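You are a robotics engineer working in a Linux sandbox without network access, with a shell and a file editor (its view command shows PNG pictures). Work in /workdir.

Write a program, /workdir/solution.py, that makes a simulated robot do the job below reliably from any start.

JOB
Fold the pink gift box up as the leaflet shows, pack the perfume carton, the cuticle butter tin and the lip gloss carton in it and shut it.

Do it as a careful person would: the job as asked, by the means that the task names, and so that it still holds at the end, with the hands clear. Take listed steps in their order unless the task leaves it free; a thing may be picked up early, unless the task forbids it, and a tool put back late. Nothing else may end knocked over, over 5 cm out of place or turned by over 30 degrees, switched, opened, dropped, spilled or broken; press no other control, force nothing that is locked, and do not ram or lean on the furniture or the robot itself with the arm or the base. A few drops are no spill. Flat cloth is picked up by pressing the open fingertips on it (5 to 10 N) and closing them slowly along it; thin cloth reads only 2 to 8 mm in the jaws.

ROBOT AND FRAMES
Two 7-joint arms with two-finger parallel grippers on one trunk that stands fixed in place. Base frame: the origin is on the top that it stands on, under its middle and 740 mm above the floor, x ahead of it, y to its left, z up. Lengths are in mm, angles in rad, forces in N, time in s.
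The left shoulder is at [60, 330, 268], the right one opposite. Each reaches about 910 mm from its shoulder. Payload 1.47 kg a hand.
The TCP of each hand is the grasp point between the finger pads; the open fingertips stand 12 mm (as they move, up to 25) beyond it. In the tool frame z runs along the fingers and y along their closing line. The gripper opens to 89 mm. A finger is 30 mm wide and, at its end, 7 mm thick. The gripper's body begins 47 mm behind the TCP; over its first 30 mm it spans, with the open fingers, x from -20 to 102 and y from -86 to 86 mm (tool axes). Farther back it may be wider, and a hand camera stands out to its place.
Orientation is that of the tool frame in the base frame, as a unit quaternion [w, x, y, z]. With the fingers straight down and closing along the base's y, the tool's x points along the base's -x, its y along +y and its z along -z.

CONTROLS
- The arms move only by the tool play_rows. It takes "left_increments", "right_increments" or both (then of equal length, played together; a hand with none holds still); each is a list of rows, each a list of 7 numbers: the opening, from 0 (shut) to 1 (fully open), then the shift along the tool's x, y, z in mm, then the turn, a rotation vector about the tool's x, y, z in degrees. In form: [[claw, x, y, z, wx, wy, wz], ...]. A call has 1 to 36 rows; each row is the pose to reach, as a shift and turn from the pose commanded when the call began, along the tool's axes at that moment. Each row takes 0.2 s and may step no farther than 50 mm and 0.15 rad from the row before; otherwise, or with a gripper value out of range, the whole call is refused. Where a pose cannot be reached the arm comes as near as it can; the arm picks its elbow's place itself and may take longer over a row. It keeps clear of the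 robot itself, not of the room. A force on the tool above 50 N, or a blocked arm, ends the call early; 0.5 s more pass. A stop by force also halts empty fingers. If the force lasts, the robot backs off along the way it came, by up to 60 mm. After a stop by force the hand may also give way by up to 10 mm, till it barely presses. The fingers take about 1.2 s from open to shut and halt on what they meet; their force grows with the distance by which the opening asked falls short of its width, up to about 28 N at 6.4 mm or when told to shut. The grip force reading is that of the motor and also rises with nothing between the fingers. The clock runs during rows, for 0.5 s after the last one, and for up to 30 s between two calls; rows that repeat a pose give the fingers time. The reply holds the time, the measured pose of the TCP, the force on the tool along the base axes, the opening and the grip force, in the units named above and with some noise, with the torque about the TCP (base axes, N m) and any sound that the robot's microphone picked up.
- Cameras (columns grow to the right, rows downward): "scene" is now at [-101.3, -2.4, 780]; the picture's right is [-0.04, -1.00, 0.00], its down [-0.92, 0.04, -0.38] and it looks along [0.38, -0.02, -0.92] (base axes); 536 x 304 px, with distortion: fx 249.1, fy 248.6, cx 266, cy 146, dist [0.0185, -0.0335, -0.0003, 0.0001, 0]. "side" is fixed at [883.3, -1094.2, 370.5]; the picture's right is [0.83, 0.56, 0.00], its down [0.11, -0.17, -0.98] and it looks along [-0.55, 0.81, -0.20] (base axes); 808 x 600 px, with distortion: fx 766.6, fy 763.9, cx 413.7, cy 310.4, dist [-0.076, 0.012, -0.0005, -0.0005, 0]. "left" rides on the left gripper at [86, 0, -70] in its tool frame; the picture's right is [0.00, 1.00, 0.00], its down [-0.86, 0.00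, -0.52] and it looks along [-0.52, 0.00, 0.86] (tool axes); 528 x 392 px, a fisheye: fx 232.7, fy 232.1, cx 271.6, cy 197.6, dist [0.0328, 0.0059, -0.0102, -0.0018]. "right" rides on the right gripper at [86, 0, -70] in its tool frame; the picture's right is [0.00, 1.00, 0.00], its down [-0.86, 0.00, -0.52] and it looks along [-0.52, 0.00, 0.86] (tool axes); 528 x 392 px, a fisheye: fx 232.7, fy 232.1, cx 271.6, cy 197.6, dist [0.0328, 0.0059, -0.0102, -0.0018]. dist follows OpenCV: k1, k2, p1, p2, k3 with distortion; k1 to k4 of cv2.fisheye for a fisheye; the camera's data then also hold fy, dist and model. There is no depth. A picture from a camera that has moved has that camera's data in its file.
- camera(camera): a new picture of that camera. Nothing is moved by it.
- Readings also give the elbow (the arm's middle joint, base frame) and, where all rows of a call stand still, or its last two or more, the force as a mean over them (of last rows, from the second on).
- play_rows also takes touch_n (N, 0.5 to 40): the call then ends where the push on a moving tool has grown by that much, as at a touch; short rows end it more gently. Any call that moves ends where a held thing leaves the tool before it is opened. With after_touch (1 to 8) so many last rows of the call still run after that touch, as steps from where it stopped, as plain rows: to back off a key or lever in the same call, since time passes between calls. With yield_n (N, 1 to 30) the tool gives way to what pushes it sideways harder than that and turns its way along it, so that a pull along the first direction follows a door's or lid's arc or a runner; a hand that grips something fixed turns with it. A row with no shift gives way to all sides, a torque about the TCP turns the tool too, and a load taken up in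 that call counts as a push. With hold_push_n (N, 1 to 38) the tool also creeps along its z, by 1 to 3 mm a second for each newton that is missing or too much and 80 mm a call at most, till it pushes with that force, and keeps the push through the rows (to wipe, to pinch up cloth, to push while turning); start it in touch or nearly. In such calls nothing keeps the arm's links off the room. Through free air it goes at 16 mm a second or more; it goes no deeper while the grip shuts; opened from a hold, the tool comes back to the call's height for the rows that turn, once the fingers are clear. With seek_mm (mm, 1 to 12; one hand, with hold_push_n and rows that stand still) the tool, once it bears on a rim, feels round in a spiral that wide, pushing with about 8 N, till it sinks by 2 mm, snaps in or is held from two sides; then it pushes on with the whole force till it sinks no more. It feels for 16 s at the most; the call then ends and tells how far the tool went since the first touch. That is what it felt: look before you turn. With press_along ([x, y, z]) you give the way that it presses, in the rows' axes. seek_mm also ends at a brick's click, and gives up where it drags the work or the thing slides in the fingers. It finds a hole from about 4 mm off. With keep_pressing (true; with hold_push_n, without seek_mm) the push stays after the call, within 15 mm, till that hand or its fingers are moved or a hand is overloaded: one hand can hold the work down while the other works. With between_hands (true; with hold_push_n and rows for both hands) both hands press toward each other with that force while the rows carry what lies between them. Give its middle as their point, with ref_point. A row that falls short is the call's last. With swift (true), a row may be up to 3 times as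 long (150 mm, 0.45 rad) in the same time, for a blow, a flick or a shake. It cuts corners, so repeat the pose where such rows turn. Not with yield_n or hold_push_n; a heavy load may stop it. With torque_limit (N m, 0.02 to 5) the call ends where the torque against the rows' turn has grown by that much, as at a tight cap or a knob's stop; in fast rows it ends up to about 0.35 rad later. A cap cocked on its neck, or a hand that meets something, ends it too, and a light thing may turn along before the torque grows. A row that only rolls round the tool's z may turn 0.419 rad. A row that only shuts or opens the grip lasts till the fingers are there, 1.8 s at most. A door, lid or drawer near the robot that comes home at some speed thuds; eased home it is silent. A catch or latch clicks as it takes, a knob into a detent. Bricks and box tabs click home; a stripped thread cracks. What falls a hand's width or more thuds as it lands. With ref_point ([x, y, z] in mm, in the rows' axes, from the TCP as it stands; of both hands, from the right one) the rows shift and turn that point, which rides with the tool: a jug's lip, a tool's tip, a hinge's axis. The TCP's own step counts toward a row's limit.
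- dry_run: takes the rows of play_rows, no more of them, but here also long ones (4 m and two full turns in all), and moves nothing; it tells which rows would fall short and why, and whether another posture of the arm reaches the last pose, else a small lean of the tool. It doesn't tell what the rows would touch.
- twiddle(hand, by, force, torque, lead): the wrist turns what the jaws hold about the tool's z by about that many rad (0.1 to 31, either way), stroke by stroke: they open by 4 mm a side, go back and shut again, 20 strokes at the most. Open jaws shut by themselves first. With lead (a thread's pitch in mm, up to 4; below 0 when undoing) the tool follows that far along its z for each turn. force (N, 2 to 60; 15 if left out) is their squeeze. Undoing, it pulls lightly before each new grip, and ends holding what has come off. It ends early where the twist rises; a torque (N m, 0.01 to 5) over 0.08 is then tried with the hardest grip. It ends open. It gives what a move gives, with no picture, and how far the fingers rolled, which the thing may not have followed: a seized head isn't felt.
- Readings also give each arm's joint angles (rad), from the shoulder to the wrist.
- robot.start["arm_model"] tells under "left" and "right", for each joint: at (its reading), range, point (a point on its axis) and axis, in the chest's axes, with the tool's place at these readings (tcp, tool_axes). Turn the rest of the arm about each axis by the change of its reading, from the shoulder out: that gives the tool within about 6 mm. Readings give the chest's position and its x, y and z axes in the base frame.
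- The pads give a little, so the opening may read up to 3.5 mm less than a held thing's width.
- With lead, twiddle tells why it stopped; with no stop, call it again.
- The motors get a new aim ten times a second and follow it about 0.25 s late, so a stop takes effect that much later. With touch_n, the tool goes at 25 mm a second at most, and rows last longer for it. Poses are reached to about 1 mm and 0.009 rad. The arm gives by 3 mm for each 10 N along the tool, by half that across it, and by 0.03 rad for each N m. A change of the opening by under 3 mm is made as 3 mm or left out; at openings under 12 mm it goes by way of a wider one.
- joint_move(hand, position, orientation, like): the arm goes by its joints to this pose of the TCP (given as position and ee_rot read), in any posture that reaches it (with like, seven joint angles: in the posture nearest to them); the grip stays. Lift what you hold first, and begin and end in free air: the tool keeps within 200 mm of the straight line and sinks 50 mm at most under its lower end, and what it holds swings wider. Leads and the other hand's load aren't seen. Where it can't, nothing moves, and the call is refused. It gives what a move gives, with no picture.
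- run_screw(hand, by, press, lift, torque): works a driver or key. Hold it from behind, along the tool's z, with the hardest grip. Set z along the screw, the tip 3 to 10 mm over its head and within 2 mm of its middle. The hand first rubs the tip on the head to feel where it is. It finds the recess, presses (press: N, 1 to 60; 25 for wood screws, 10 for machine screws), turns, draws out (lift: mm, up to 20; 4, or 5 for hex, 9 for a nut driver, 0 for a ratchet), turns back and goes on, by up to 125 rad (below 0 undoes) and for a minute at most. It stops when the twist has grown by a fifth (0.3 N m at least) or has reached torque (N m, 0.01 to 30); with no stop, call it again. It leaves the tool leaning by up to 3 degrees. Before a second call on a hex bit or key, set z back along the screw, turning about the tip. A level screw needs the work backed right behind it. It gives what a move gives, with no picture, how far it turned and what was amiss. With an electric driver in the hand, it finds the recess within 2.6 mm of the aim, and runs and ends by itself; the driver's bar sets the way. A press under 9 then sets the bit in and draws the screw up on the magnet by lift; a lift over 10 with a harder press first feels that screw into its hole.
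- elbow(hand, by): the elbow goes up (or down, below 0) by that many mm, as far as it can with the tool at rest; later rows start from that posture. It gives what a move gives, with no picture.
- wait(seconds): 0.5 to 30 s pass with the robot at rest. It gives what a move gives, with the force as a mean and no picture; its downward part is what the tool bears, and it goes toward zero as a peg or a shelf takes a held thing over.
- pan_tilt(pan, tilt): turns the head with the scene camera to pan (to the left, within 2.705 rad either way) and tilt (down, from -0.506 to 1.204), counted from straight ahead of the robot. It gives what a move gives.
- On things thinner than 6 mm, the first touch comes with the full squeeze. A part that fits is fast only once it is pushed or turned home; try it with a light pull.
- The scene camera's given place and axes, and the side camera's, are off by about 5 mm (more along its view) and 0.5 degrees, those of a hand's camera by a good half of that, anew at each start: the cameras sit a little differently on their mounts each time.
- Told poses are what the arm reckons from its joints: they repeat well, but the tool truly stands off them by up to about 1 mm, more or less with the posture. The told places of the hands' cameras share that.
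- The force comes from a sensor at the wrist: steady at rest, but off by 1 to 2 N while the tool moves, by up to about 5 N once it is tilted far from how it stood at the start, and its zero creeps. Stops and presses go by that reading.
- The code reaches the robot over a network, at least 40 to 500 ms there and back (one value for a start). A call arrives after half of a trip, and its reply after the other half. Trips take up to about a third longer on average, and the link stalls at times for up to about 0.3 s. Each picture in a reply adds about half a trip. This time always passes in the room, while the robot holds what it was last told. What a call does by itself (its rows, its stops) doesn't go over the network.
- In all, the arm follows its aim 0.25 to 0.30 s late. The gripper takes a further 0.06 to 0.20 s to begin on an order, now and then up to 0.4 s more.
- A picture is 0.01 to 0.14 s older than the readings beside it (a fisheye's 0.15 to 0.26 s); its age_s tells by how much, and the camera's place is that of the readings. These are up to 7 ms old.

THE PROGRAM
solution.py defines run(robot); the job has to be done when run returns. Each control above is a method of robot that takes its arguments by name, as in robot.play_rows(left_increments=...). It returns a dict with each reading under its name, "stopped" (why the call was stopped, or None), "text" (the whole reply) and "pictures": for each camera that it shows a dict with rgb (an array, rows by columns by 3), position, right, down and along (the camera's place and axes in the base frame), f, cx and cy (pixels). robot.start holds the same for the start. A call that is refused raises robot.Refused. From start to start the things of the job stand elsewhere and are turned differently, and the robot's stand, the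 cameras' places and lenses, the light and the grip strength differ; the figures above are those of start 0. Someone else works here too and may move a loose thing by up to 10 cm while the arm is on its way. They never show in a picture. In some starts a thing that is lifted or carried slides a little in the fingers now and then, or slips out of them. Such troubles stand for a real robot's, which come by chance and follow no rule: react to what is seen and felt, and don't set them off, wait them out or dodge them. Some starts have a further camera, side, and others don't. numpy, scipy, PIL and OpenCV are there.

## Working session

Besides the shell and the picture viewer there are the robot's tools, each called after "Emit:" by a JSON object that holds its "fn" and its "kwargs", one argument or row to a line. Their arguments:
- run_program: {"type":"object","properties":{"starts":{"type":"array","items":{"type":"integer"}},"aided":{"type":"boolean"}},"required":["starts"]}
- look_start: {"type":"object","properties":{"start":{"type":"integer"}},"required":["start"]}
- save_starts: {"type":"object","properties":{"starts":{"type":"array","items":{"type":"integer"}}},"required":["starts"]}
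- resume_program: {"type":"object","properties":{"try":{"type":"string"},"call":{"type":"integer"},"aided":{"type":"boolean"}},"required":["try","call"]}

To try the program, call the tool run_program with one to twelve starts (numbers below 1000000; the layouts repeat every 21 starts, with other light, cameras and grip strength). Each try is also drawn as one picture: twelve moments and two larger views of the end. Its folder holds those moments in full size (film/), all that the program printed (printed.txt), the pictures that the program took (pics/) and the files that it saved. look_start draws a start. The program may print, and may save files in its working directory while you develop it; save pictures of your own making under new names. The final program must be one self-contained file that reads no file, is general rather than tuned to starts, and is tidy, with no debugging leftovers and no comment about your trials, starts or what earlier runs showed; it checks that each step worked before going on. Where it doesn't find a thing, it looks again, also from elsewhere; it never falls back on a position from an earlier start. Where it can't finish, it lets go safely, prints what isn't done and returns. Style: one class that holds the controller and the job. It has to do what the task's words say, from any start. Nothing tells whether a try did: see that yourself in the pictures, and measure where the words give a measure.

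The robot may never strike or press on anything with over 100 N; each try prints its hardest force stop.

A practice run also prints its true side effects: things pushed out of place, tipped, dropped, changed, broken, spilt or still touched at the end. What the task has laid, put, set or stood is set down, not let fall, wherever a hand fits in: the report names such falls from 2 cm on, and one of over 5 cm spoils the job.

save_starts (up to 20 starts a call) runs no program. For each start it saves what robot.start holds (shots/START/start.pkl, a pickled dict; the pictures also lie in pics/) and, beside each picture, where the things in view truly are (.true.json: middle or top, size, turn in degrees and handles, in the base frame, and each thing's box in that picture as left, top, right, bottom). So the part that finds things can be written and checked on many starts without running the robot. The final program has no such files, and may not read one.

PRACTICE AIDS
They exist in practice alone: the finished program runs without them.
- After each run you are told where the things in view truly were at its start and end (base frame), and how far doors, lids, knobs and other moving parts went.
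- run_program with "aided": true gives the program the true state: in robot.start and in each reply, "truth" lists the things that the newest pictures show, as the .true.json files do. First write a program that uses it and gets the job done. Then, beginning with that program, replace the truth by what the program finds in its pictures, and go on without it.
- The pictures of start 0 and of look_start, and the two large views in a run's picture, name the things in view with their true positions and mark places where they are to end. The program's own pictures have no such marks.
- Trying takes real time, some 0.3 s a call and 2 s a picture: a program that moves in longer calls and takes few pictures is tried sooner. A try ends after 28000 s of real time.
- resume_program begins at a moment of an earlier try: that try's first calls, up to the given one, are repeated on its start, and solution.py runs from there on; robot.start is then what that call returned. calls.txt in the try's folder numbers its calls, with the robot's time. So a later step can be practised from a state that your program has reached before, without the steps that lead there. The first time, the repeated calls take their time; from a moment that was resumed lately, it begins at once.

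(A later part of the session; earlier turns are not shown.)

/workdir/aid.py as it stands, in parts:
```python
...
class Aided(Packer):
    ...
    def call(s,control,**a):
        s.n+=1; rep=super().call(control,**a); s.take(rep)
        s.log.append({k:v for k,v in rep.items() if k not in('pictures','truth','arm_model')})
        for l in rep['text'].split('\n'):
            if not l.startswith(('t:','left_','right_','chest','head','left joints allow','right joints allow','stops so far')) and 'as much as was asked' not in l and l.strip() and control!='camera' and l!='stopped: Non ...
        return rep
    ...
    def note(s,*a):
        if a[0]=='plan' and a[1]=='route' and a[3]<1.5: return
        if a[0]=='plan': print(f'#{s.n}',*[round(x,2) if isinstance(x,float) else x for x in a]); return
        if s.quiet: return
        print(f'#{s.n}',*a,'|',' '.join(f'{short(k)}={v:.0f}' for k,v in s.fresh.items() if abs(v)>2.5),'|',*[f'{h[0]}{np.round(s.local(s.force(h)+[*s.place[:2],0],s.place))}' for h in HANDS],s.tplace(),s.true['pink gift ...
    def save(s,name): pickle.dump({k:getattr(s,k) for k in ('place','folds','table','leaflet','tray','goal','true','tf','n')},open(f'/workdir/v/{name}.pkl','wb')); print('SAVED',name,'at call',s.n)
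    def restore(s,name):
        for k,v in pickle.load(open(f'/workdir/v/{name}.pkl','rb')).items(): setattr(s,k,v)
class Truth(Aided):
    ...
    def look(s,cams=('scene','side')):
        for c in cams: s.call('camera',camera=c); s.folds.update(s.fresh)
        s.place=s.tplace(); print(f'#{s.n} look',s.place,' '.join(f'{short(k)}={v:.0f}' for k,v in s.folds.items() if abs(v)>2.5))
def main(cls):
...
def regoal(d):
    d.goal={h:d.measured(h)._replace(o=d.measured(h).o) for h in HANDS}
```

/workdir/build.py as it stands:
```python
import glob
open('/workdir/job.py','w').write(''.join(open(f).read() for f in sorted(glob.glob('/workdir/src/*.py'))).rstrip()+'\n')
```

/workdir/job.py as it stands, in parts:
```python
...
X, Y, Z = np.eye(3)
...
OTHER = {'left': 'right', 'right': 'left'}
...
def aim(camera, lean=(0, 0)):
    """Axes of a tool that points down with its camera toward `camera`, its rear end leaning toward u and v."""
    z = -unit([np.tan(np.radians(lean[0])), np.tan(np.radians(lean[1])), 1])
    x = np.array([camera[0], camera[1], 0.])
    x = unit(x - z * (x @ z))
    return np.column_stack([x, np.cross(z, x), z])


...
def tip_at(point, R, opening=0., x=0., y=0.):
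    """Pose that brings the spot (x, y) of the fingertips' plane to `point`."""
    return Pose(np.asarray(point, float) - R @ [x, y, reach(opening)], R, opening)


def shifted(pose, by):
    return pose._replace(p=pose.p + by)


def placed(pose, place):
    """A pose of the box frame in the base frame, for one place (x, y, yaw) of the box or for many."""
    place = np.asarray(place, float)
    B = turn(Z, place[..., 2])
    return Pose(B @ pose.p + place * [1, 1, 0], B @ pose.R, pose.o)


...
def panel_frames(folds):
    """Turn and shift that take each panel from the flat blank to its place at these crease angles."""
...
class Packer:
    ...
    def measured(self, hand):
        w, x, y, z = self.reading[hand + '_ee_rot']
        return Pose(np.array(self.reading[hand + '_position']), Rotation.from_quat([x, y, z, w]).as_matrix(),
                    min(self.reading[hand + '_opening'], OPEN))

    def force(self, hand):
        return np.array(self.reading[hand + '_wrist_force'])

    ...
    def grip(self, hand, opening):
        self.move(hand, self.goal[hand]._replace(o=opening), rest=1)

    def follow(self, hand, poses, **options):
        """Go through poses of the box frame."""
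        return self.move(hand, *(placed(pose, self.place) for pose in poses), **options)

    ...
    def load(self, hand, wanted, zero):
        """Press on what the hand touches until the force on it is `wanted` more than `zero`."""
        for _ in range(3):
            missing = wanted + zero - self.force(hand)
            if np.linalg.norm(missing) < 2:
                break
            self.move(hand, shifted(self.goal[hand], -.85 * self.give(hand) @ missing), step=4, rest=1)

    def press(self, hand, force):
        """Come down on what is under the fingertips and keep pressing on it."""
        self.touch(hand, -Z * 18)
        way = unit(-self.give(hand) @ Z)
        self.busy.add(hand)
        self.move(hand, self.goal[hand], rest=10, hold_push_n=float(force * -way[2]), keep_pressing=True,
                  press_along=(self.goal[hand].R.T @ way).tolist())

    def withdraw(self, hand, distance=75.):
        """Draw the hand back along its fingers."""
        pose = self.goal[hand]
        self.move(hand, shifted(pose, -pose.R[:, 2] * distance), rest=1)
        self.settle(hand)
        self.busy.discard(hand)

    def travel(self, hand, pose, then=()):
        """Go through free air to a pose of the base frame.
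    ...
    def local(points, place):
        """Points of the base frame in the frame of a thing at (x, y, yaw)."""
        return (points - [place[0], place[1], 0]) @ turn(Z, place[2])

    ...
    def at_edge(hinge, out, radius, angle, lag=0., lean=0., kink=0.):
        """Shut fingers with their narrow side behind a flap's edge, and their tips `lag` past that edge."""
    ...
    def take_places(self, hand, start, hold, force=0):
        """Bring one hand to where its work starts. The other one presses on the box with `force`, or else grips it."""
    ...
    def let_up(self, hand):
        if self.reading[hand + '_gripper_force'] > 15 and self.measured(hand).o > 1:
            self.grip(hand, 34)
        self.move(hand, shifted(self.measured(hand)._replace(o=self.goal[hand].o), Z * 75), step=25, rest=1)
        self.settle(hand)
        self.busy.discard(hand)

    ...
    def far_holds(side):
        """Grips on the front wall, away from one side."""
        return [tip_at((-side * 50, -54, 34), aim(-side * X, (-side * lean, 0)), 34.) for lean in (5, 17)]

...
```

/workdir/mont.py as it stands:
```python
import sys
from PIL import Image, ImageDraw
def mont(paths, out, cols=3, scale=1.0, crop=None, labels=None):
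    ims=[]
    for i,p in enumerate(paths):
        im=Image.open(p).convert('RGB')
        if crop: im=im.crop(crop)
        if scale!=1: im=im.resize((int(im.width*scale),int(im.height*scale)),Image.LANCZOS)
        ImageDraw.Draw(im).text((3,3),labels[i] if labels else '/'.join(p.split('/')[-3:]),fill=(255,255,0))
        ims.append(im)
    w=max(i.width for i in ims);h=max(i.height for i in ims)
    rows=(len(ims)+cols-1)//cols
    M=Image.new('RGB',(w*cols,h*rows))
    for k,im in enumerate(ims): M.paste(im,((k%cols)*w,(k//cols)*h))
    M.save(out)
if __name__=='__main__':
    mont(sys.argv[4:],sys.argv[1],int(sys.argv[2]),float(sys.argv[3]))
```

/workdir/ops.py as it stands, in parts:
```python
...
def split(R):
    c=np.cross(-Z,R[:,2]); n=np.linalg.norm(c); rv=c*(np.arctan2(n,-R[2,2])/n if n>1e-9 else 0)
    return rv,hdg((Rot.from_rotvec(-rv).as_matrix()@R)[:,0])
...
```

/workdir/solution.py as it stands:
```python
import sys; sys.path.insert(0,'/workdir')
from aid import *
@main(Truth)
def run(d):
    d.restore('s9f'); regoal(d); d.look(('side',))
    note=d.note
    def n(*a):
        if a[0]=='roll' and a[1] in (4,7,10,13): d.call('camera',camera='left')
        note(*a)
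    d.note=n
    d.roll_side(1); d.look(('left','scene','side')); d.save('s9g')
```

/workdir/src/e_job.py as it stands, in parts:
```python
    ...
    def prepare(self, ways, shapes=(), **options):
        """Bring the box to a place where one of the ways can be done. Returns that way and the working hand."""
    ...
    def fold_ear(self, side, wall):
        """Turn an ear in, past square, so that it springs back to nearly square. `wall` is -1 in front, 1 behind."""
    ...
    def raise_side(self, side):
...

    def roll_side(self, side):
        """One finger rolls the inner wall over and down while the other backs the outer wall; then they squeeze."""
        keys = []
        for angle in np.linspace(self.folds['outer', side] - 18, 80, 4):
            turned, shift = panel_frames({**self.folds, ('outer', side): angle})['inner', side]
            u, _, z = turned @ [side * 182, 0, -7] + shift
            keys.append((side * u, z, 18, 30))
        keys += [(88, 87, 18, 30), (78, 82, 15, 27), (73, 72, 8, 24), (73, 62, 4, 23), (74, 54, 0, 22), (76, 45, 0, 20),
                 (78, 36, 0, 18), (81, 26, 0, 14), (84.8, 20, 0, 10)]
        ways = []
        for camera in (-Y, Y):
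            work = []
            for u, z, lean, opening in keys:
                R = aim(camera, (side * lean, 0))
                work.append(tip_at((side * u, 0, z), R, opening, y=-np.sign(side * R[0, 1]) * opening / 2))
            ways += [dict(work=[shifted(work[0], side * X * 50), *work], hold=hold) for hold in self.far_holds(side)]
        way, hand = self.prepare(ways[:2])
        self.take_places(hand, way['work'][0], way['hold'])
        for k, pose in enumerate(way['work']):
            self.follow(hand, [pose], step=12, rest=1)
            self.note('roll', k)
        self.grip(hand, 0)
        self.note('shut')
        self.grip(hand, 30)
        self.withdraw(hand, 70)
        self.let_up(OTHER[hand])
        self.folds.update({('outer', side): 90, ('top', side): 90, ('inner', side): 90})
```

```bash
cd /workdir
cut -c1-200 runs/041_start9/printed.txt | head -50; cat runs/041_start9/solution.py
```

```text
#55 plan 3.4 left [160. -75. -30.] (1, 0, 155)
#67 look [161. -75. -30.] front=85 tuck=23 fe+=-7 fe-=-7
#67 plan 2.52 left [161. -75. -30.] (1, 0, 155)
#75 up | tuck=32 fe+=-7 lid=11 back=99 front=84 | l[-0.  1.  1.] r[-3.  0. 22.] [161. -76. -30.] 0
#77 again | tuck=24 fe+=-7 back=51 front=84 | l[-0. -0. -0.] r[-3. -0. 22.] [161. -76. -30.] 0
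#78 back 0 | tuck=24 fe+=-7 back=59 front=84 | l[-0.  0. -1.] r[-3.  0. 22.] [161. -76. -30.] 0
#79 back 4 | tuck=24 lid=3 fe+=-7 back=82 front=84 | l[-1.  1. -0.] r[-3.  0. 22.] [161. -76. -30.] 0
#80 back 8 | lid=5 tuck=24 fe+=-7 back=106 front=84 | l[ 0.  1. -0.] r[-3.  0. 22.] [161. -76. -30.] 0
#81 back 12 | lid=5 fe+=-7 back=130 front=84 tuck=24 | l[-1.  0.  1.] r[-3. -0. 22.] [161. -76. -30.] 0
#82 back 16 | lid=18 be+=-6 back=141 front=84 fe+=-7 tuck=24 | l[-6.  3. 20.] r[-2.  0. 22.] [161. -76. -30.] 0
#87 look [160. -76. -30.] front=81 back=86 lid=7 tuck=24 fe+=-7 be+=-8 fe-=-7
SAVED s9c at call 87
#87 plan 1.04 right [260. -50.   0.] None
#99 look [261. -50.   0.] front=85 back=83 lid=6 tuck=24 fe+=-7 be+=-8 fe-=-7
#99 plan 0.04 right [261. -50.   0.] None
#107 ear 1 | be+=18 front=90 fe-=-7 fe+=-7 back=96 lid=6 | l[-1. -1.  0.] r[ 0.  2. -1.] [261. -51.  -1.] 0
#108 ear 5 | be+=74 front=90 fe-=-7 fe+=-7 back=93 lid=6 | l[-2. -1. -0.] r[ 2.  2. -1.] [260. -50.   0.] 0
#109 ear 9 | be+=137 front=90 fe-=-7 fe+=-7 back=85 lid=6 | l[-1.  0. -0.] r[1. 0. 0.] [260. -50.   0.] 0
#116 look [261. -50.   0.] front=85 back=83 lid=6 tuck=24 fe+=-7 be+=79 fe-=-7
SAVED s9d at call 116
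#116 plan 0.06 left [261. -50.   0.] None
#129 ear 1 | front=90 fe-=-7 be+=79 back=78 be-=-8 lid=6 | l[-1. -2. -0.] r[ 0.  1. -0.] [260. -50.   1.] 0
#130 ear 5 | front=90 fe-=-7 be+=79 back=78 be-=-8 | l[ 1. -1. -1.] r[-1.  0.  0.] [259. -50.   1.] 0
#131 ear 9 | front=90 be+=79 fe-=-7 back=78 be-=-8 | l[ 0.  1. -0.] r[-1. -1.  0.] [260. -51.   0.] 0
#138 look [260. -50.   0.] front=85 back=83 lid=6 tuck=24 fe+=81 be+=79 fe-=-7
SAVED s9e at call 138
#138 plan 1.4 left [285. -50.  90.] None
#150 look [284. -49.  90.] front=85 back=76 lid=6 tuck=24 fe+=81 be+=79 fe-=-7
#150 plan 0.1 left [284. -49.  90.] None
#164 flick True | i+=19 front=90 fe-=-7 t+=19 back=76 be-=-8 fe+=81 be+=79 | l[5. 1. 2.] r[-6. -0.  2.] [283. -52.  90.] 0
#165 side 0 | i+=23 front=90 fe-=-7 t+=31 o+=8 be+=79 fe+=81 back=76 | l[2. 0. 0.] r[-2. -0.  0.] [284. -50.  90.] 0
#166 side 3 | i+=22 front=89 fe-=-7 t+=41 o+=27 be+=79 fe+=82 back=76 | l[ 1.  1. -0.] r[-1. -1.  1.] [284. -49.  90.] 0
#167 side 6 | i+=21 front=90 fe-=-7 t+=41 o+=49 be+=79 fe+=86 back=76 | l[1. 1. 0.] r[-1. -0.  0.] [283. -50.  90.] 0
#168 side 9 | i+=20 front=90 fe-=-7 t+=42 o+=69 be+=83 fe+=88 lid=6 | l[0. 0. 1.] r[-0. -0. -0.] [283. -50.  90.] 0
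#169 side 12 | i+=20 front=90 fe-=-7 t+=41 o+=77 be+=85 fe+=88 lid=6 tuck=24 | l[-0.  0.  0.] r[-1. -0. -0.] [283. -49.  90.] 0
#175 look [283. -49.  90.] front=85 back=76 lid=6 tuck=24 fe+=81 be+=79 o+=44 t+=20 i+=9 fe-=-7
SAVED s9f at call 175
import sys; sys.path.insert(0,'/workdir')
from aid import *
@main(Truth)
def run(d):
    d.restore('s9b')
    d.fold_back(); d.look(); d.save('s9c')
    d.fold_ear(1,1); d.look(); d.save('s9d')
    d.fold_ear(1,-1); d.look(); d.save('s9e')
    d.raise_side(1); d.look(); d.save('s9f')
```

```bash
cd /workdir; cat > solution.py <<'E'
import sys; sys.path.insert(0,'/workdir')
from aid import *
@main(Truth)
def run(d):
    d.restore('s9f'); regoal(d); d.look(('side',))
    side=1; hand='left'
    hold=d.far_holds(side)[1]
    def st(*a): d.note(*a,round(d.reading['left_opening'],1),round(d.reading['left_gripper_force'],1),np.round(d.local(d.measured(hand).p+d.measured(hand).R[:,2]*24.5,d.place),1))
    nud=[d.at_edge((70,54),Y[:2],167,a,12) for a in range(68,104,5)]
    d.take_places(hand,shifted(nud[0],Z*90),hold)
    d.follow(hand,nud,step=20,rest=1); d.call('camera',camera='side'); st('nudge')
    d.follow(hand,[*nud[::-1],shifted(nud[0],Z*90)],step=25); st('nudged')
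    keys=[]
    for angle in np.linspace(d.folds['outer', side] - 18, 80, 4):
        turned, shift = panel_frames({**d.folds, ('outer', side): angle})['inner', side]
        u, _, z = turned @ [side * 182, 0, -7] + shift
        keys.append((side * u, z, 18, 30))
    keys += [(88, 87, 18, 30), (78, 82, 15, 27), (71, 72, 8, 25), (70, 63, 4, 26), (71, 54, 0, 25), (73, 45, 0, 23),
                 (76, 36, 0, 20), (80, 28, 0, 16), (84, 26, 0, 12)]
    work=[]
    for u, z, lean, opening in keys:
        R = aim(-Y, (side * lean, 0))
        work.append(tip_at((side * u, 0, z), R, opening, y=-np.sign(side * R[0, 1]) * opening / 2))
    d.travel(hand,placed(shifted(work[0],X*50),d.place)); st('entry')
    d.follow(hand,work[:6],step=20); d.call('camera',camera='left'); st('roll',5)
    for k in range(6,13): d.follow(hand,[work[k]],step=12,rest=1); st('roll',k)
    d.save('s9h')
    R=aim(-Y,(0,-30))
    d.follow(hand,[tip_at((90,18,32),R,12)],step=12,rest=1); st('tilt')
    for z in (26,22,18,15,12):
        d.follow(hand,[tip_at((90,18,z),R,12)],step=3,rest=2); st('down',z)
        if d.force(hand)[2]>30: break
    d.call('camera',camera='left'); d.call('camera',camera='side')
    d.grip(hand,0); st('shut'); d.grip(hand,20); st('open')
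E
```

```text
(no output)
```

Emit:
{"fn": "resume_program", "kwargs": {
  "try": "042_start9",
  "call": 188,
  "aided": true
}}

```text
start 9: the program ran to its end; ended at 519 s after 30 calls; force stops 0; side effects: gift front is still touched; picture: runs/047_start9/film.png
truly, at the start (base frame, mm): pink gift box middle [184.0, -114.0, 2.0], turned 56.0 degrees; perfume carton middle [505.0, 158.0, 13.0], turned -65.0 degrees; pink gift box inside top [181.0, -111.0, 3.0], turned 56.0 degrees; cuticle butter tin middle [432.0, 125.0, 13.0], turned -65.0 degrees; lip gloss carton middle [569.0, 187.0, 13.0], turned -65.0 degrees; pink gift box right front ear middle [318.0, -66.0, 2.0], turned to -0.0 degrees (shut 90.0, open 0.0); present tray middle [496.0, 154.0, 5.0], turned -65.0 degrees; pink gift box front wall middle [255.0, -161.0, 2.0], turned to 0.0 degrees (shut 90.0, open 0.0); pink gift box right outer wall middle [254.0, -10.0, 2.0], turned to -0.0 degrees (shut 90.0, open 0.0); pink gift box right wall top middle [273.0, 19.0, 2.0], turned to 0.0 degrees (shut 90.0, open 0.0); pink gift box right inner wall middle [292.0, 48.0, 2.0], turned to 0.0 degrees (shut 90.0, open 0.0); pink gift box left front ear middle [191.0, -255.0, 2.0], turned to -0.0 degrees (shut 90.0, open 0.0); pink gift box right back ear middle [178.0, 28.0, 2.0], turned to 0.0 degrees (shut 90.0, open 0.0); pink gift box back wall middle [113.0, -66.0, 2.0], turned to -0.0 degrees (shut 90.0, open 0.0); pink gift box left outer wall middle [115.0, -218.0, 2.0], turned to -0.0 degrees (shut 90.0, open 0.0)
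truly, at the end (base frame, mm): pink gift box middle [284.0, -52.0, 2.0], turned 75.0 degrees; perfume carton middle [505.0, 158.0, 13.0], turned -65.0 degrees; pink gift box inside top [280.0, -51.0, 3.0], turned 75.0 degrees; cuticle butter tin middle [432.0, 125.0, 13.0], turned -65.0 degrees; lip gloss carton middle [569.0, 187.0, 13.0], turned -65.0 degrees; pink gift box right wall top middle [307.0, 36.0, 66.0], turned to 75.6 degrees (shut 90.0, open 0.0); pink gift box right inner wall middle [306.0, 32.0, 36.0], turned to 103.5 degrees (shut 90.0, open 0.0); pink gift box right outer wall middle [308.0, 39.0, 34.0], turned to 89.7 degrees (shut 90.0, open 0.0); pink gift box right back ear middle [274.0, 44.0, 34.0], turned to 89.5 degrees (shut 90.0, open 0.0); pink gift box front wall middle [336.0, -65.0, 33.0], turned to 89.6 degrees (shut 90.0, open 0.0); pink gift box left front ear middle [310.0, -176.0, 32.0], turned to -6.5 degrees (shut 90.0, open 0.0); pink gift box right lid wing middle [250.0, 66.0, 117.0], turned to 0.1 degrees (shut 90.0, open 0.0); pink gift box left outer wall middle [252.0, -172.0, 2.0], turned to 0.2 degrees (shut 90.0, open 0.0); pink gift box back wall middle [228.0, -37.0, 33.0], turned to 83.4 degrees (shut 90.0, open 0.0); pink gift box left wall top middle [243.0, -206.0, 2.0], turned to -0.0 degrees (shut 90.0, open 0.0); pink gift box lid middle [223.0, -36.0, 117.0], turned to 5.5 degrees (shut 90.0, open 0.0)
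truly, parts that move: pink gift box right front ear turns from 90 (shut) to 0 (open) degrees: -0 at the start, -0 to 90 on the way, 89.5 at the end; pink gift box front wall turns from 90 (shut) to 0 (open) degrees: 0 at the start, 0 to 91.3 on the way, 89.6 at the end; pink gift box right outer wall turns from 90 (shut) to 0 (open) degrees: -0 at the start, -0 to 90.4 on the way, 89.7 at the end; pink gift box right wall top turns from 90 (shut) to 0 (open) degrees: 0 at the start, 0 to 90.7 on the way, 75.6 at the end; pink gift box right inner wall turns from 90 (shut) to 0 (open) degrees: 0 at the start, 0 to 103.5 on the way, 103.5 at the end; pink gift box left front ear turns from 90 (shut) to 0 (open) degrees: -0 at the start, -6.6 to -0 on the way, -6.5 at the end; pink gift box right back ear turns from 90 (shut) to 0 (open) degrees: 0 at the start, 0 to 90.1 on the way, 89.5 at the end; pink gift box back wall turns from 90 (shut) to 0 (open) degrees: -0 at the start, -0 to 92.6 on the way, 83.4 at the end
fe-=-7 tuck=24 lid=15 back=93 be-=-8 i+=9 | l[0. 2. 1.] r[-0. -1. -0.] [285. -52.  75.] 1
#185 nudged 0.0 22.5 [ 70.5 133.3 234.3] | front=90 fe-=-7 back=86 be-=-8 tuck=24 lid=7 fe+=85 | l[-0.  0. -1.] r[-0. -0.  0.] [284. -52.  75.] 0
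#188 entry 29.9 0.0 [236.1   0.1  41. ] | front=90 fe-=-7 i+=9 t+=20 back=86 be-=-8 o+=41 lid=7 | l[-0.  1. -0.] r[0. 0. 0.] [284. -52.  75.] 0
#190 roll 5 26.7 0.0 [91.5 -0.1 78.4] | t+=36 i+=14 front=90 fe-=-7 o+=90 fe+=90 be+=90 lid=6 back=82 | l[1. 1. 1.] r[-2.  0.  0.] [284. -52.  75.] 0
#191 roll 6 24.1 0.1 [83.6 -0.8 71.3] | t+=58 i+=18 front=90 fe-=-7 o+=90 fe+=90 be+=90 lid=6 back=82 | l[1. 1. 3.] r[-1. -0.  0.] [284. -52.  75.] 0
#192 roll 7 27.3 0.3 [82.8 -0.9 64.6] | t+=75 i+=20 o+=90 front=90 fe-=-7 fe+=90 be+=90 lid=6 back=82 | l[0. 0. 5.] r[-1. -0.  0.] [284. -52.  75.] 0
#193 roll 8 24.4 0.5 [84.2 -0.5 59. ] | t+=82 i+=38 o+=90 fe+=90 be+=90 front=90 fe-=-7 lid=6 back=82 | l[ 8.  2. 11.] r[-5. -2. -0.] [284. -54.  76.] 0
#194 roll 9 22.0 0.6 [83.5 -1.2 47.4] | t+=87 i+=58 o+=90 fe+=90 be+=90 front=90 fe-=-7 back=83 lid=6 | l[-1.  0.  3.] r[1. 1. 0.] [283. -52.  76.] 0
#195 roll 10 19.7 1.1 [85.5 -1.  37.2] | t+=90 i+=71 o+=90 fe+=90 be+=89 front=90 fe-=-7 back=84 lid=6 | l[-2. -1.  2.] r[1. 1. 0.] [284. -52.  75.] 0
#196 roll 11 18.8 7.6 [85.8 -1.5 34.4] | t+=91 i+=73 o+=89 fe+=89 be+=89 front=90 fe-=-7 back=84 lid=6 | l[-2.  2. 13.] r[2. 1. 0.] [284. -52.  75.] 0
#197 roll 12 18.3 15.2 [86.1 -1.7 34.3] | t+=90 i+=74 o+=89 fe+=89 be+=89 front=90 fe-=-6 back=84 lid=6 | l[-4.  4. 17.] r[1. 1. 0.] [284. -52.  75.] 0
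SAVED s9h at call 197
#198 tilt 17.7 12.9 [87.   8.9 40.3] | t+=84 i+=82 o+=89 fe+=89 be+=89 front=89 fe-=-6 back=84 lid=6 | l[-4. -8. 13.] r[5. 8. 1.] [278. -50.  77.] 0
#199 down 26 18.0 13.6 [86.7  9.2 37.7] | t+=84 i+=83 o+=89 fe+=89 be+=89 front=89 fe-=-6 back=84 lid=6 | l[-2. -3. 25.] r[ 6.  6. -0.] [278. -50.  77.] 0
#200 down 22 18.3 15.7 [86.2  9.4 35. ] | t+=83 i+=84 o+=89 fe+=89 be+=89 front=89 fe-=-6 back=84 lid=6 | l[-2. -2. 28.] r[5. 6. 0.] [278. -50.  77.] 0
#201 down 18 18.8 16.8 [85.8  9.5 31.9] | t+=83 i+=84 o+=89 fe+=89 be+=89 front=89 fe-=-6 back=84 | l[-3. -2. 30.] r[5. 6. 0.] [278. -50.  77.] 0
#204 shut 18.0 27.2 [86.2  9.5 31.5] | t+=80 i+=89 o+=89 fe+=89 be+=89 front=89 fe-=-6 back=84 | l[-2. -1. 31.] r[5. 5. 0.] [278. -50.  77.] 0
#205 open 20.3 0.0 [88.5  5.6 32.5] | t+=76 i+=104 o+=90 fe+=90 be+=90 front=90 fe-=-6 back=83 | l[-0.  1. -1.] r[ 0. -0.  0.] [284. -52.  75.] 0
```

```bash
cd /workdir; head -5 runs/047_start9/printed.txt | cut -c1-200; python - <<'E'
import pickle
L=pickle.load(open('runs/047_start9/log.pkl','rb'))
for r in L[-3:]: print([l for l in r['text'].split('\n') if not l.startswith(('right','chest'))], [k for k in r])
E
python mont.py v/m.png 2 1.3 $(ls runs/047_start9/pics/*_left.png | tail -1) $(ls runs/047_start9/film/* | tail -2); ls runs/047_start9/film
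```

```text
#176 look [285. -51.  75.] front=85 back=76 lid=6 tuck=24 fe+=81 be+=79 o+=44 t+=20 i+=9 fe-=-7 be-=-8
#184 nudge 0.0 22.3 [ 69.7  35.8 153.2] | front=91 fe-=-7 tuck=24 lid=15 back=93 be-=-8 i+=9 | l[0. 2. 1.] r[-0. -1. -0.] [285. -52.  75.] 1
#185 nudged 0.0 22.5 [ 70.5 133.3 234.3] | front=90 fe-=-7 back=86 be-=-8 tuck=24 lid=7 fe+=85 | l[-0.  0. -1.] r[-0. -0.  0.] [284. -52.  75.] 0
#188 entry 29.9 0.0 [236.1   0.1  41. ] | front=90 fe-=-7 i+=9 t+=20 back=86 be-=-8 o+=41 lid=7 | l[-0.  1. -0.] r[0. 0. 0.] [284. -52.  75.] 0
#190 roll 5 26.7 0.0 [91.5 -0.1 78.4] | t+=36 i+=14 front=90 fe-=-7 o+=90 fe+=90 be+=90 lid=6 back=82 | l[1. 1. 1.] r[-2.  0.  0.] [284. -52.  75.] 0
['taken'] ['stopped', 'text', 'taken']
['t: 515.8', 'left_position: [309.7, 32.2, 52.9]', 'left_ee_rot: [-0.02, 0.96, -0.128, -0.249]', 'left_wrist_force: [0.0, -2.3, 30.8]', 'left_mean force: [0.07, -2.67, 30.59]', 'left_moment: [-0.48, -0.09, -0.02]', 'left_opening: 18.0', 'left_gripper_force: 27.2', 'left_joint angles: [-1.859, -0.412, 2.569, 2.115, 0.482, 1.196, 0.136]', 'left_elbow: [132.2, 187.0, 519.0]', "left joints allow a turn about the tool's z of: [3.316, -3.316]", 'head pan, tilt: [0.105, 1.108]'] ['stopped', 'text', 't', 'left_position', 'left_ee_rot', 'left_wrist_force', 'left_mean force', 'left_moment', 'left_opening', 'left_gripper_force', 'left_joint angles', 'left_elbow', 'right_position', 'right_ee_rot', 'right_wrist_force', 'right_mean force', 'right_moment', 'right_opening', 'right_gripper_force', 'right_joint angles', 'right_elbow', "left joints allow a turn about the tool's z of", 'chest position', 'chest axes', 'head pan, tilt']
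['t: 518.7', 'left_position: [313.9, 33.5, 54.0]', 'left_ee_rot: [-0.022, 0.962, -0.119, -0.245]', 'left_wrist_force: [-0.6, -0.1, -0.6]', 'left_mean force: [-0.08, -0.47, -0.26]', 'left_moment: [0.01, -0.04, -0.01]', 'left_opening: 20.3', 'left_gripper_force: 0.0', 'left_joint angles: [-1.85, -0.414, 2.552, 2.112, 0.483, 1.196, 0.147]', 'left_elbow: [132.0, 186.0, 518.9]', "left joints allow a turn about the tool's z of: [3.316, -3.316]", 'head pan, tilt: [0.105, 1.108]'] ['stopped', 'text', 't', 'left_position', 'left_ee_rot', 'left_wrist_force', 'left_mean force', 'left_moment', 'left_opening', 'left_gripper_force', 'left_joint angles', 'left_elbow', 'right_position', 'right_ee_rot', 'right_wrist_force', 'right_mean force', 'right_moment', 'right_opening', 'right_gripper_force', 'right_joint angles', 'right_elbow', "left joints allow a turn about the tool's z of", 'chest position', 'chest axes', 'head pan, tilt']
00_458s.png
01_458s.png
02_484s.png
03_484s.png
04_484s.png
05_484s.png
06_510s.png
07_510s.png
08_510s.png
09_510s.png
10_519s.png
11_519s.png
```

View /workdir/v/m.png

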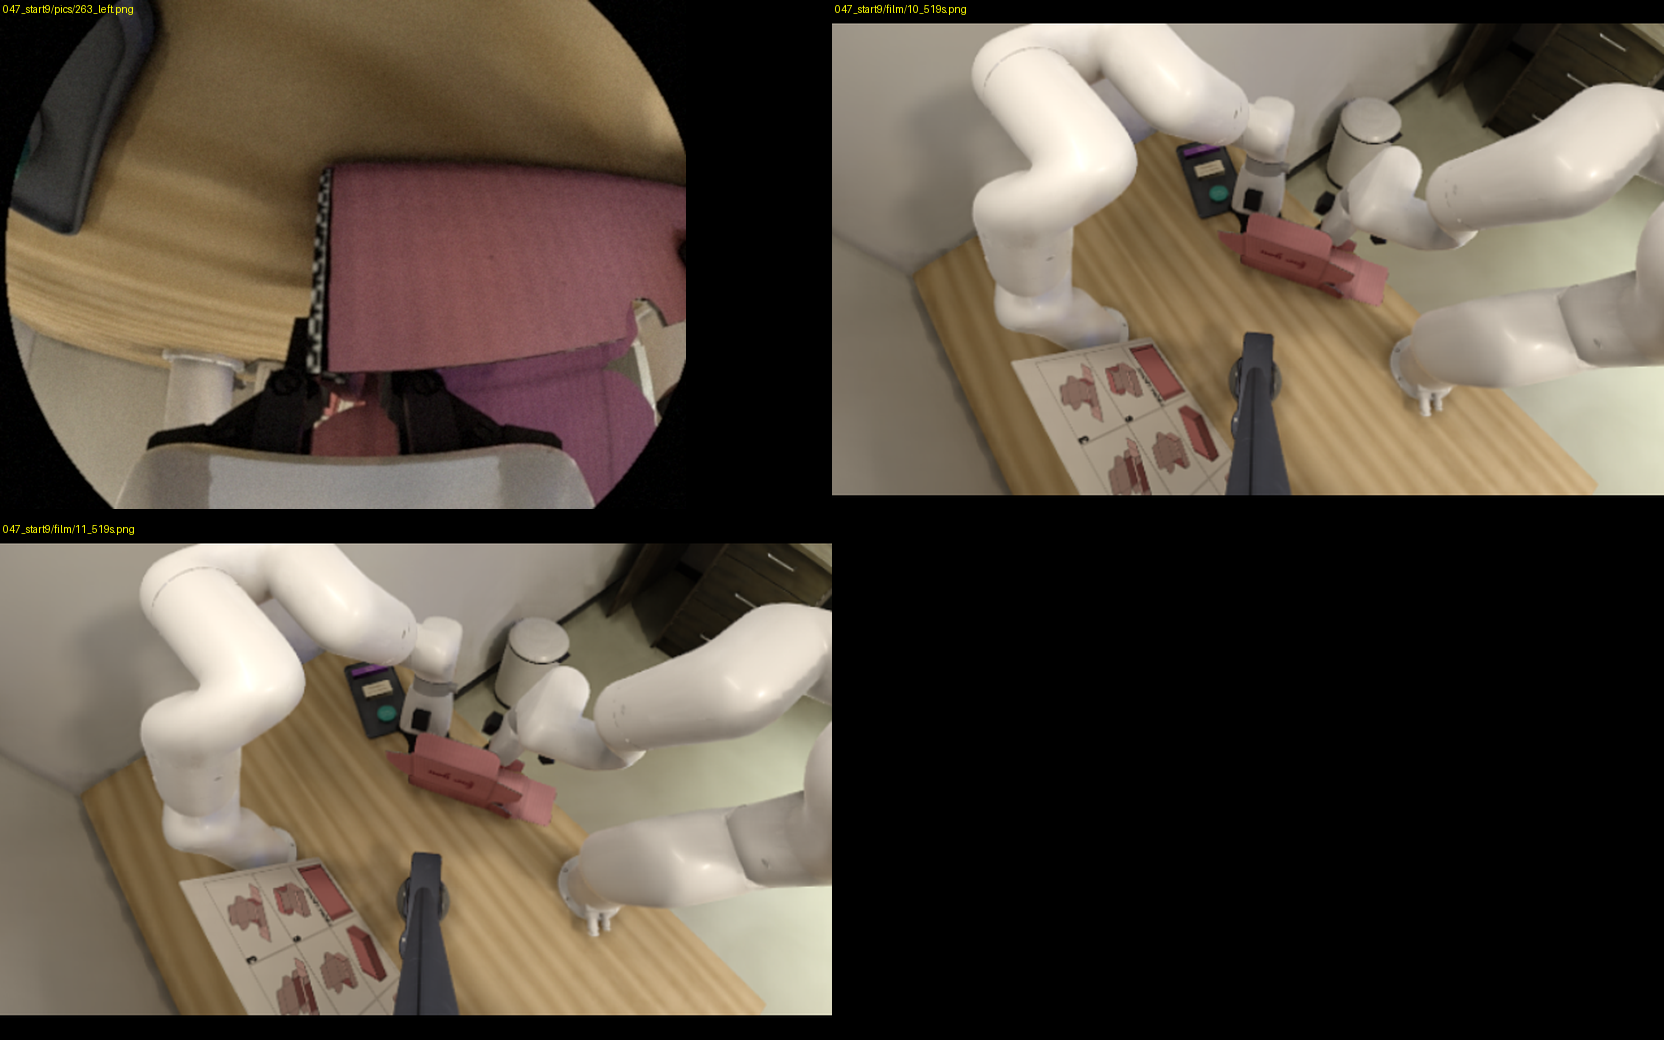

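```bash
cd /workdir
tail -1 runs/047_start9/calls.txt
cat > solution.py <<'E'
import sys; sys.path.insert(0,'/workdir')
from aid import *
@main(Truth)
def run(d):
    d.restore('s9h'); regoal(d); d.goal['right']=d.goal['right']._replace(o=0); d.busy={'right'}
    hand='left'
    def st(*a): d.note(*a,round(d.reading['left_opening'],1),round(d.reading['left_gripper_force'],1),np.round(d.local(d.measured(hand).p+d.measured(hand).R[:,2]*24.5,d.place),1))
    d.withdraw(hand,70); d.call('camera',camera='left'); st('out')
    R=aim(-Y)
    d.follow(hand,[tip_at((88,0,110),R,0),tip_at((88,0,74),R,0)],rest=4); d.call('camera',camera='left'); st('above')
    for z in (68,66,64,62,60,58,56):
        d.follow(hand,[tip_at((88,0,z),R,0)],step=2,rest=2); st('down',z)
        if d.force(hand)[2]>33: break
    d.withdraw(hand,70); st('out'); d.let_up('right'); d.look(('left','side','scene')); d.save('s9g')
E
```

```text
218 518.7 s play_rows
```

Emit:
{"fn": "resume_program", "kwargs": {
  "try": "047_start9",
  "call": 218,
  "aided": true
}}

```text
start 9: the program ran to its end; ended at 538 s after 17 calls; force stops 0; side effects: gift flap is still touched; picture: runs/048_start9/film.png
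truly, at the start (base frame, mm): pink gift box middle [184.0, -114.0, 2.0], turned 56.0 degrees; perfume carton middle [505.0, 158.0, 13.0], turned -65.0 degrees; pink gift box inside top [181.0, -111.0, 3.0], turned 56.0 degrees; cuticle butter tin middle [432.0, 125.0, 13.0], turned -65.0 degrees; lip gloss carton middle [569.0, 187.0, 13.0], turned -65.0 degrees; pink gift box right front ear middle [318.0, -66.0, 2.0], turned to -0.0 degrees (shut 90.0, open 0.0); present tray middle [496.0, 154.0, 5.0], turned -65.0 degrees; pink gift box front wall middle [255.0, -161.0, 2.0], turned to 0.0 degrees (shut 90.0, open 0.0); pink gift box right outer wall middle [254.0, -10.0, 2.0], turned to -0.0 degrees (shut 90.0, open 0.0); pink gift box right wall top middle [273.0, 19.0, 2.0], turned to 0.0 degrees (shut 90.0, open 0.0); pink gift box right inner wall middle [292.0, 48.0, 2.0], turned to 0.0 degrees (shut 90.0, open 0.0); pink gift box left front ear middle [191.0, -255.0, 2.0], turned to -0.0 degrees (shut 90.0, open 0.0); pink gift box right back ear middle [178.0, 28.0, 2.0], turned to 0.0 degrees (shut 90.0, open 0.0); pink gift box back wall middle [113.0, -66.0, 2.0], turned to -0.0 degrees (shut 90.0, open 0.0); pink gift box left outer wall middle [115.0, -218.0, 2.0], turned to -0.0 degrees (shut 90.0, open 0.0)
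truly, at the end (base frame, mm): pink gift box middle [284.0, -52.0, 2.0], turned 75.0 degrees; perfume carton middle [505.0, 158.0, 13.0], turned -65.0 degrees; pink gift box inside top [280.0, -51.0, 3.0], turned 75.0 degrees; cuticle butter tin middle [432.0, 125.0, 13.0], turned -65.0 degrees; lip gloss carton middle [569.0, 187.0, 13.0], turned -65.0 degrees; pink gift box right lid wing middle [252.0, 66.0, 117.0], turned to 0.1 degrees (shut 90.0, open 0.0); pink gift box right wall top middle [307.0, 36.0, 65.0], turned to 82.1 degrees (shut 90.0, open 0.0); pink gift box tuck flap middle [243.0, -41.0, 187.0], turned to 54.4 degrees (shut 90.0, open 0.0); pink gift box lid middle [226.0, -36.0, 117.0], turned to -1.6 degrees (shut 90.0, open 0.0); pink gift box front wall middle [336.0, -65.0, 33.0], turned to 89.6 degrees (shut 90.0, open 0.0); pink gift box left front ear middle [310.0, -176.0, 32.0], turned to -6.5 degrees (shut 90.0, open 0.0); pink gift box right inner wall middle [306.0, 32.0, 35.0], turned to 97.2 degrees (shut 90.0, open 0.0); pink gift box right outer wall middle [308.0, 39.0, 33.0], turned to 89.6 degrees (shut 90.0, open 0.0); pink gift box right front ear middle [336.0, 28.0, 32.0], turned to 89.5 degrees (shut 90.0, open 0.0); pink gift box right back ear middle [277.0, 44.0, 33.0], turned to 89.5 degrees (shut 90.0, open 0.0); pink gift box left lid wing middle [199.0, -138.0, 117.0], turned to 0.1 degrees (shut 90.0, open 0.0)
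truly, parts that move: pink gift box right front ear turns from 90 (shut) to 0 (open) degrees: -0 at the start, -0 to 90 on the way, 89.5 at the end; pink gift box front wall turns from 90 (shut) to 0 (open) degrees: 0 at the start, 0 to 91.3 on the way, 89.6 at the end; pink gift box right outer wall turns from 90 (shut) to 0 (open) degrees: -0 at the start, -0 to 90.4 on the way, 89.6 at the end; pink gift box right wall top turns from 90 (shut) to 0 (open) degrees: 0 at the start, 0 to 90.7 on the way, 82.1 at the end; pink gift box right inner wall turns from 90 (shut) to 0 (open) degrees: 0 at the start, 0 to 104.6 on the way, 97.2 at the end; pink gift box left front ear turns from 90 (shut) to 0 (open) degrees: -0 at the start, -6.6 to -0 on the way, -6.5 at the end; pink gift box right back ear turns from 90 (shut) to 0 (open) degrees: 0 at the start, 0 to 90.9 on the way, 89.5 at the end; pink gift box back wall turns from 90 (shut) to 0 (open) degrees: -0 at the start, -0 to 92.6 on the way, 82.7 at the end
#199 out 20.3 0.1 [ 90.  -17.7  79.1] | t+=76 front=90 fe-=-6 fe+=90 i+=103 o+=90 be+=90 back=83 be-=-8 | l[-0.  0. -1.] r[0. 0. 0.] [284. -52.  75.] 0
#201 above 0.0 20.3 [88.1 -0.8 76. ] | t+=76 front=89 fe-=-6 i+=103 o+=90 fe+=90 be+=90 lid=-5 back=82 | l[ 2. -1.  4.] r[-1.  1.  2.] [283. -52.  76.] 1
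#202 down 68 0.0 19.6 [87.8 -0.7 70. ] | t+=76 i+=103 o+=90 front=89 fe-=-6 fe+=90 be+=90 lid=-5 back=82 | l[ 1. -1.  3.] r[-1.  2.  2.] [283. -52.  76.] 1
#203 down 66 0.0 20.1 [87.8 -0.5 68.2] | t+=75 i+=104 o+=90 front=89 fe-=-6 fe+=90 be+=90 lid=-6 back=82 | l[ 1. -1.  3.] r[-2.  2.  2.] [282. -52.  76.] 1
#204 down 64 0.0 20.1 [87.5 -0.8 67.3] | t+=75 i+=105 o+=90 front=89 fe-=-6 fe+=90 be+=90 lid=-6 back=82 | l[ 2. -1.  6.] r[-2.  2.  0.] [282. -52.  76.] 0
#205 down 62 0.0 19.6 [87.2 -1.2 66.8] | t+=76 i+=103 o+=90 front=90 fe-=-6 fe+=90 be+=90 lid=-6 back=82 | l[ 3. -0. 11.] r[-2.  2.  0.] [282. -52.  76.] 0
#206 down 60 0.0 22.1 [86.9 -1.4 66.5] | t+=78 i+=101 o+=90 front=90 fe-=-6 fe+=90 be+=90 lid=-6 back=82 | l[ 3.  2. 14.] r[-3.  2.  0.] [282. -53.  76.] 0
   ! 207 heard: click, click
#207 down 58 0.0 21.4 [86.8 -1.4 66.2] | t+=80 i+=99 o+=90 front=90 fe-=-6 fe+=90 be+=90 lid=-7 back=82 | l[ 4.  3. 19.] r[-2.  2.  0.] [282. -53.  76.] 0
#208 down 56 0.0 21.7 [86.3 -1.4 65.9] | t+=82 i+=98 o+=90 front=90 fe-=-6 fe+=90 be+=91 lid=-7 back=83 | l[ 4.  5. 24.] r[-3.  1.  0.] [283. -53.  76.] 0
#209 out 0.0 19.7 [ 88.3   0.2 125.7] | front=90 fe-=-6 t+=82 tuck=55 i+=97 o+=90 fe+=90 be+=90 | l[-1.  0. -0.] r[ 0. -0.  0.] [284. -51.  75.] 0
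#214 look [284. -52.  75.] front=90 back=76 tuck=54 fe+=90 be+=90 o+=90 t+=82 i+=97 fe-=-6 be-=-8
SAVED s9g at call 214
```

```bash
cd /workdir
python - <<'E'
import pickle
L=pickle.load(open('runs/048_start9/log.pkl','rb'))
for r in L:
    if 'heard' in r['text']: print({k:v for k,v in r.items() if 'left' not in k and 'right' not in k and k!='text'})
s=open('src/e_job.py').read()
a=s.index("    def roll_side")
s=s[:a]+'''    def roll_side(self, side):
        """One finger rolls the inner wall over and down while the other backs the outer wall; then they squeeze.

        The back wall is first pushed upright, or its ear would stand too high for the wall's top to pass.
        """
        keys = []
        for angle in np.linspace(self.folds['outer', side] - 18, 80, 4):
            turned, shift = panel_frames({**self.folds, ('outer', side): angle})['inner', side]
            u, _, z = turned @ [side * 182, 0, -7] + shift
            keys.append((side * u, z, 18, 30))
        keys += [(88, 87, 18, 30), (78, 82, 15, 27), (71, 72, 8, 25), (70, 63, 4, 26), (70, 54, 0, 26), (65, 41, 0, 31),
                 (61, 30, 0, 35), (70, 24, 0, 26), (78, 25, 0, 18), (84.8, 27, 0, 10)]
        roll = []
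        for u, z, lean, opening in keys:
            R = aim(-Y, (side * lean, -8))
            roll.append(tip_at((side * u, -10, z), R, opening, y=-np.sign(side * R[0, 1]) * opening / 2))
        roll.insert(0, shifted(roll[0], side * X * 50))
        nudge = [self.at_edge((side * 65, 54), Y[:2], 167, angle, 12) for angle in range(68, 101, 4)]
        nudge.insert(0, shifted(nudge[0], Z * 90))
        way, hand = self.prepare([dict(work=roll + nudge, hold=hold) for hold in self.far_holds(side)])
        self.take_places(hand, nudge[0], way['hold'])
        self.follow(hand, nudge + nudge[::-1], step=25)
        self.note('nudged')
        self.travel(hand, placed(roll[0], self.place))
        self.follow(hand, roll[:6], step=20)
        self.call('camera', camera=hand)
        for k, pose in enumerate(roll[6:]):
            self.follow(hand, [pose], step=12, rest=1)
            self.note('roll', k)
        self.grip(hand, 0)
        self.note('shut')
        self.follow(hand, [shifted(roll[-1], -Z * 7)._replace(o=0)], step=2, rest=3)
        self.note('down')
        self.grip(hand, 22)
        self.note('open')
        ridge = tip_at((side * 88.5, -10, 76), aim(-Y, (0, -8)))
        self.follow(hand, [shifted(ridge, Z * 6)._replace(o=22), ridge], rest=5)
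        self.note('above')
        self.press(hand, 28)
        self.note('pressed')
        self.withdraw(hand, 70)
        self.let_up(OTHER[hand])
        self.folds.update({('outer', side): 90, ('top', side): 90, ('inner', side): 90})
'''
open('src/e_job.py','w').write(s)
E
python build.py
cat > solution.py <<'E'
import sys; sys.path.insert(0,'/workdir')
from aid import *
@main(Truth)
def run(d):
    d.restore('s9f'); regoal(d); d.look(('side',))
    d.roll_side(1); d.look(); d.save('s9g')
    d.fold_ear(-1,1); d.look()
    d.fold_ear(-1,-1); d.look()
    d.raise_side(-1); d.look(); d.save('s9h')
    d.roll_side(-1); d.look(); d.save('s9i')
E
```

```text
{'stopped': None, 't': 531.5, 'chest position': [0.1, -0.0, 268.0], 'chest axes': [[1.0, 0.0, 0.0002], [0.0, 1.0, 0.0], [-0.0002, 0.0, 1.0]], 'head pan, tilt': [0.105, 1.108], 'heard': 'click, click'}
```

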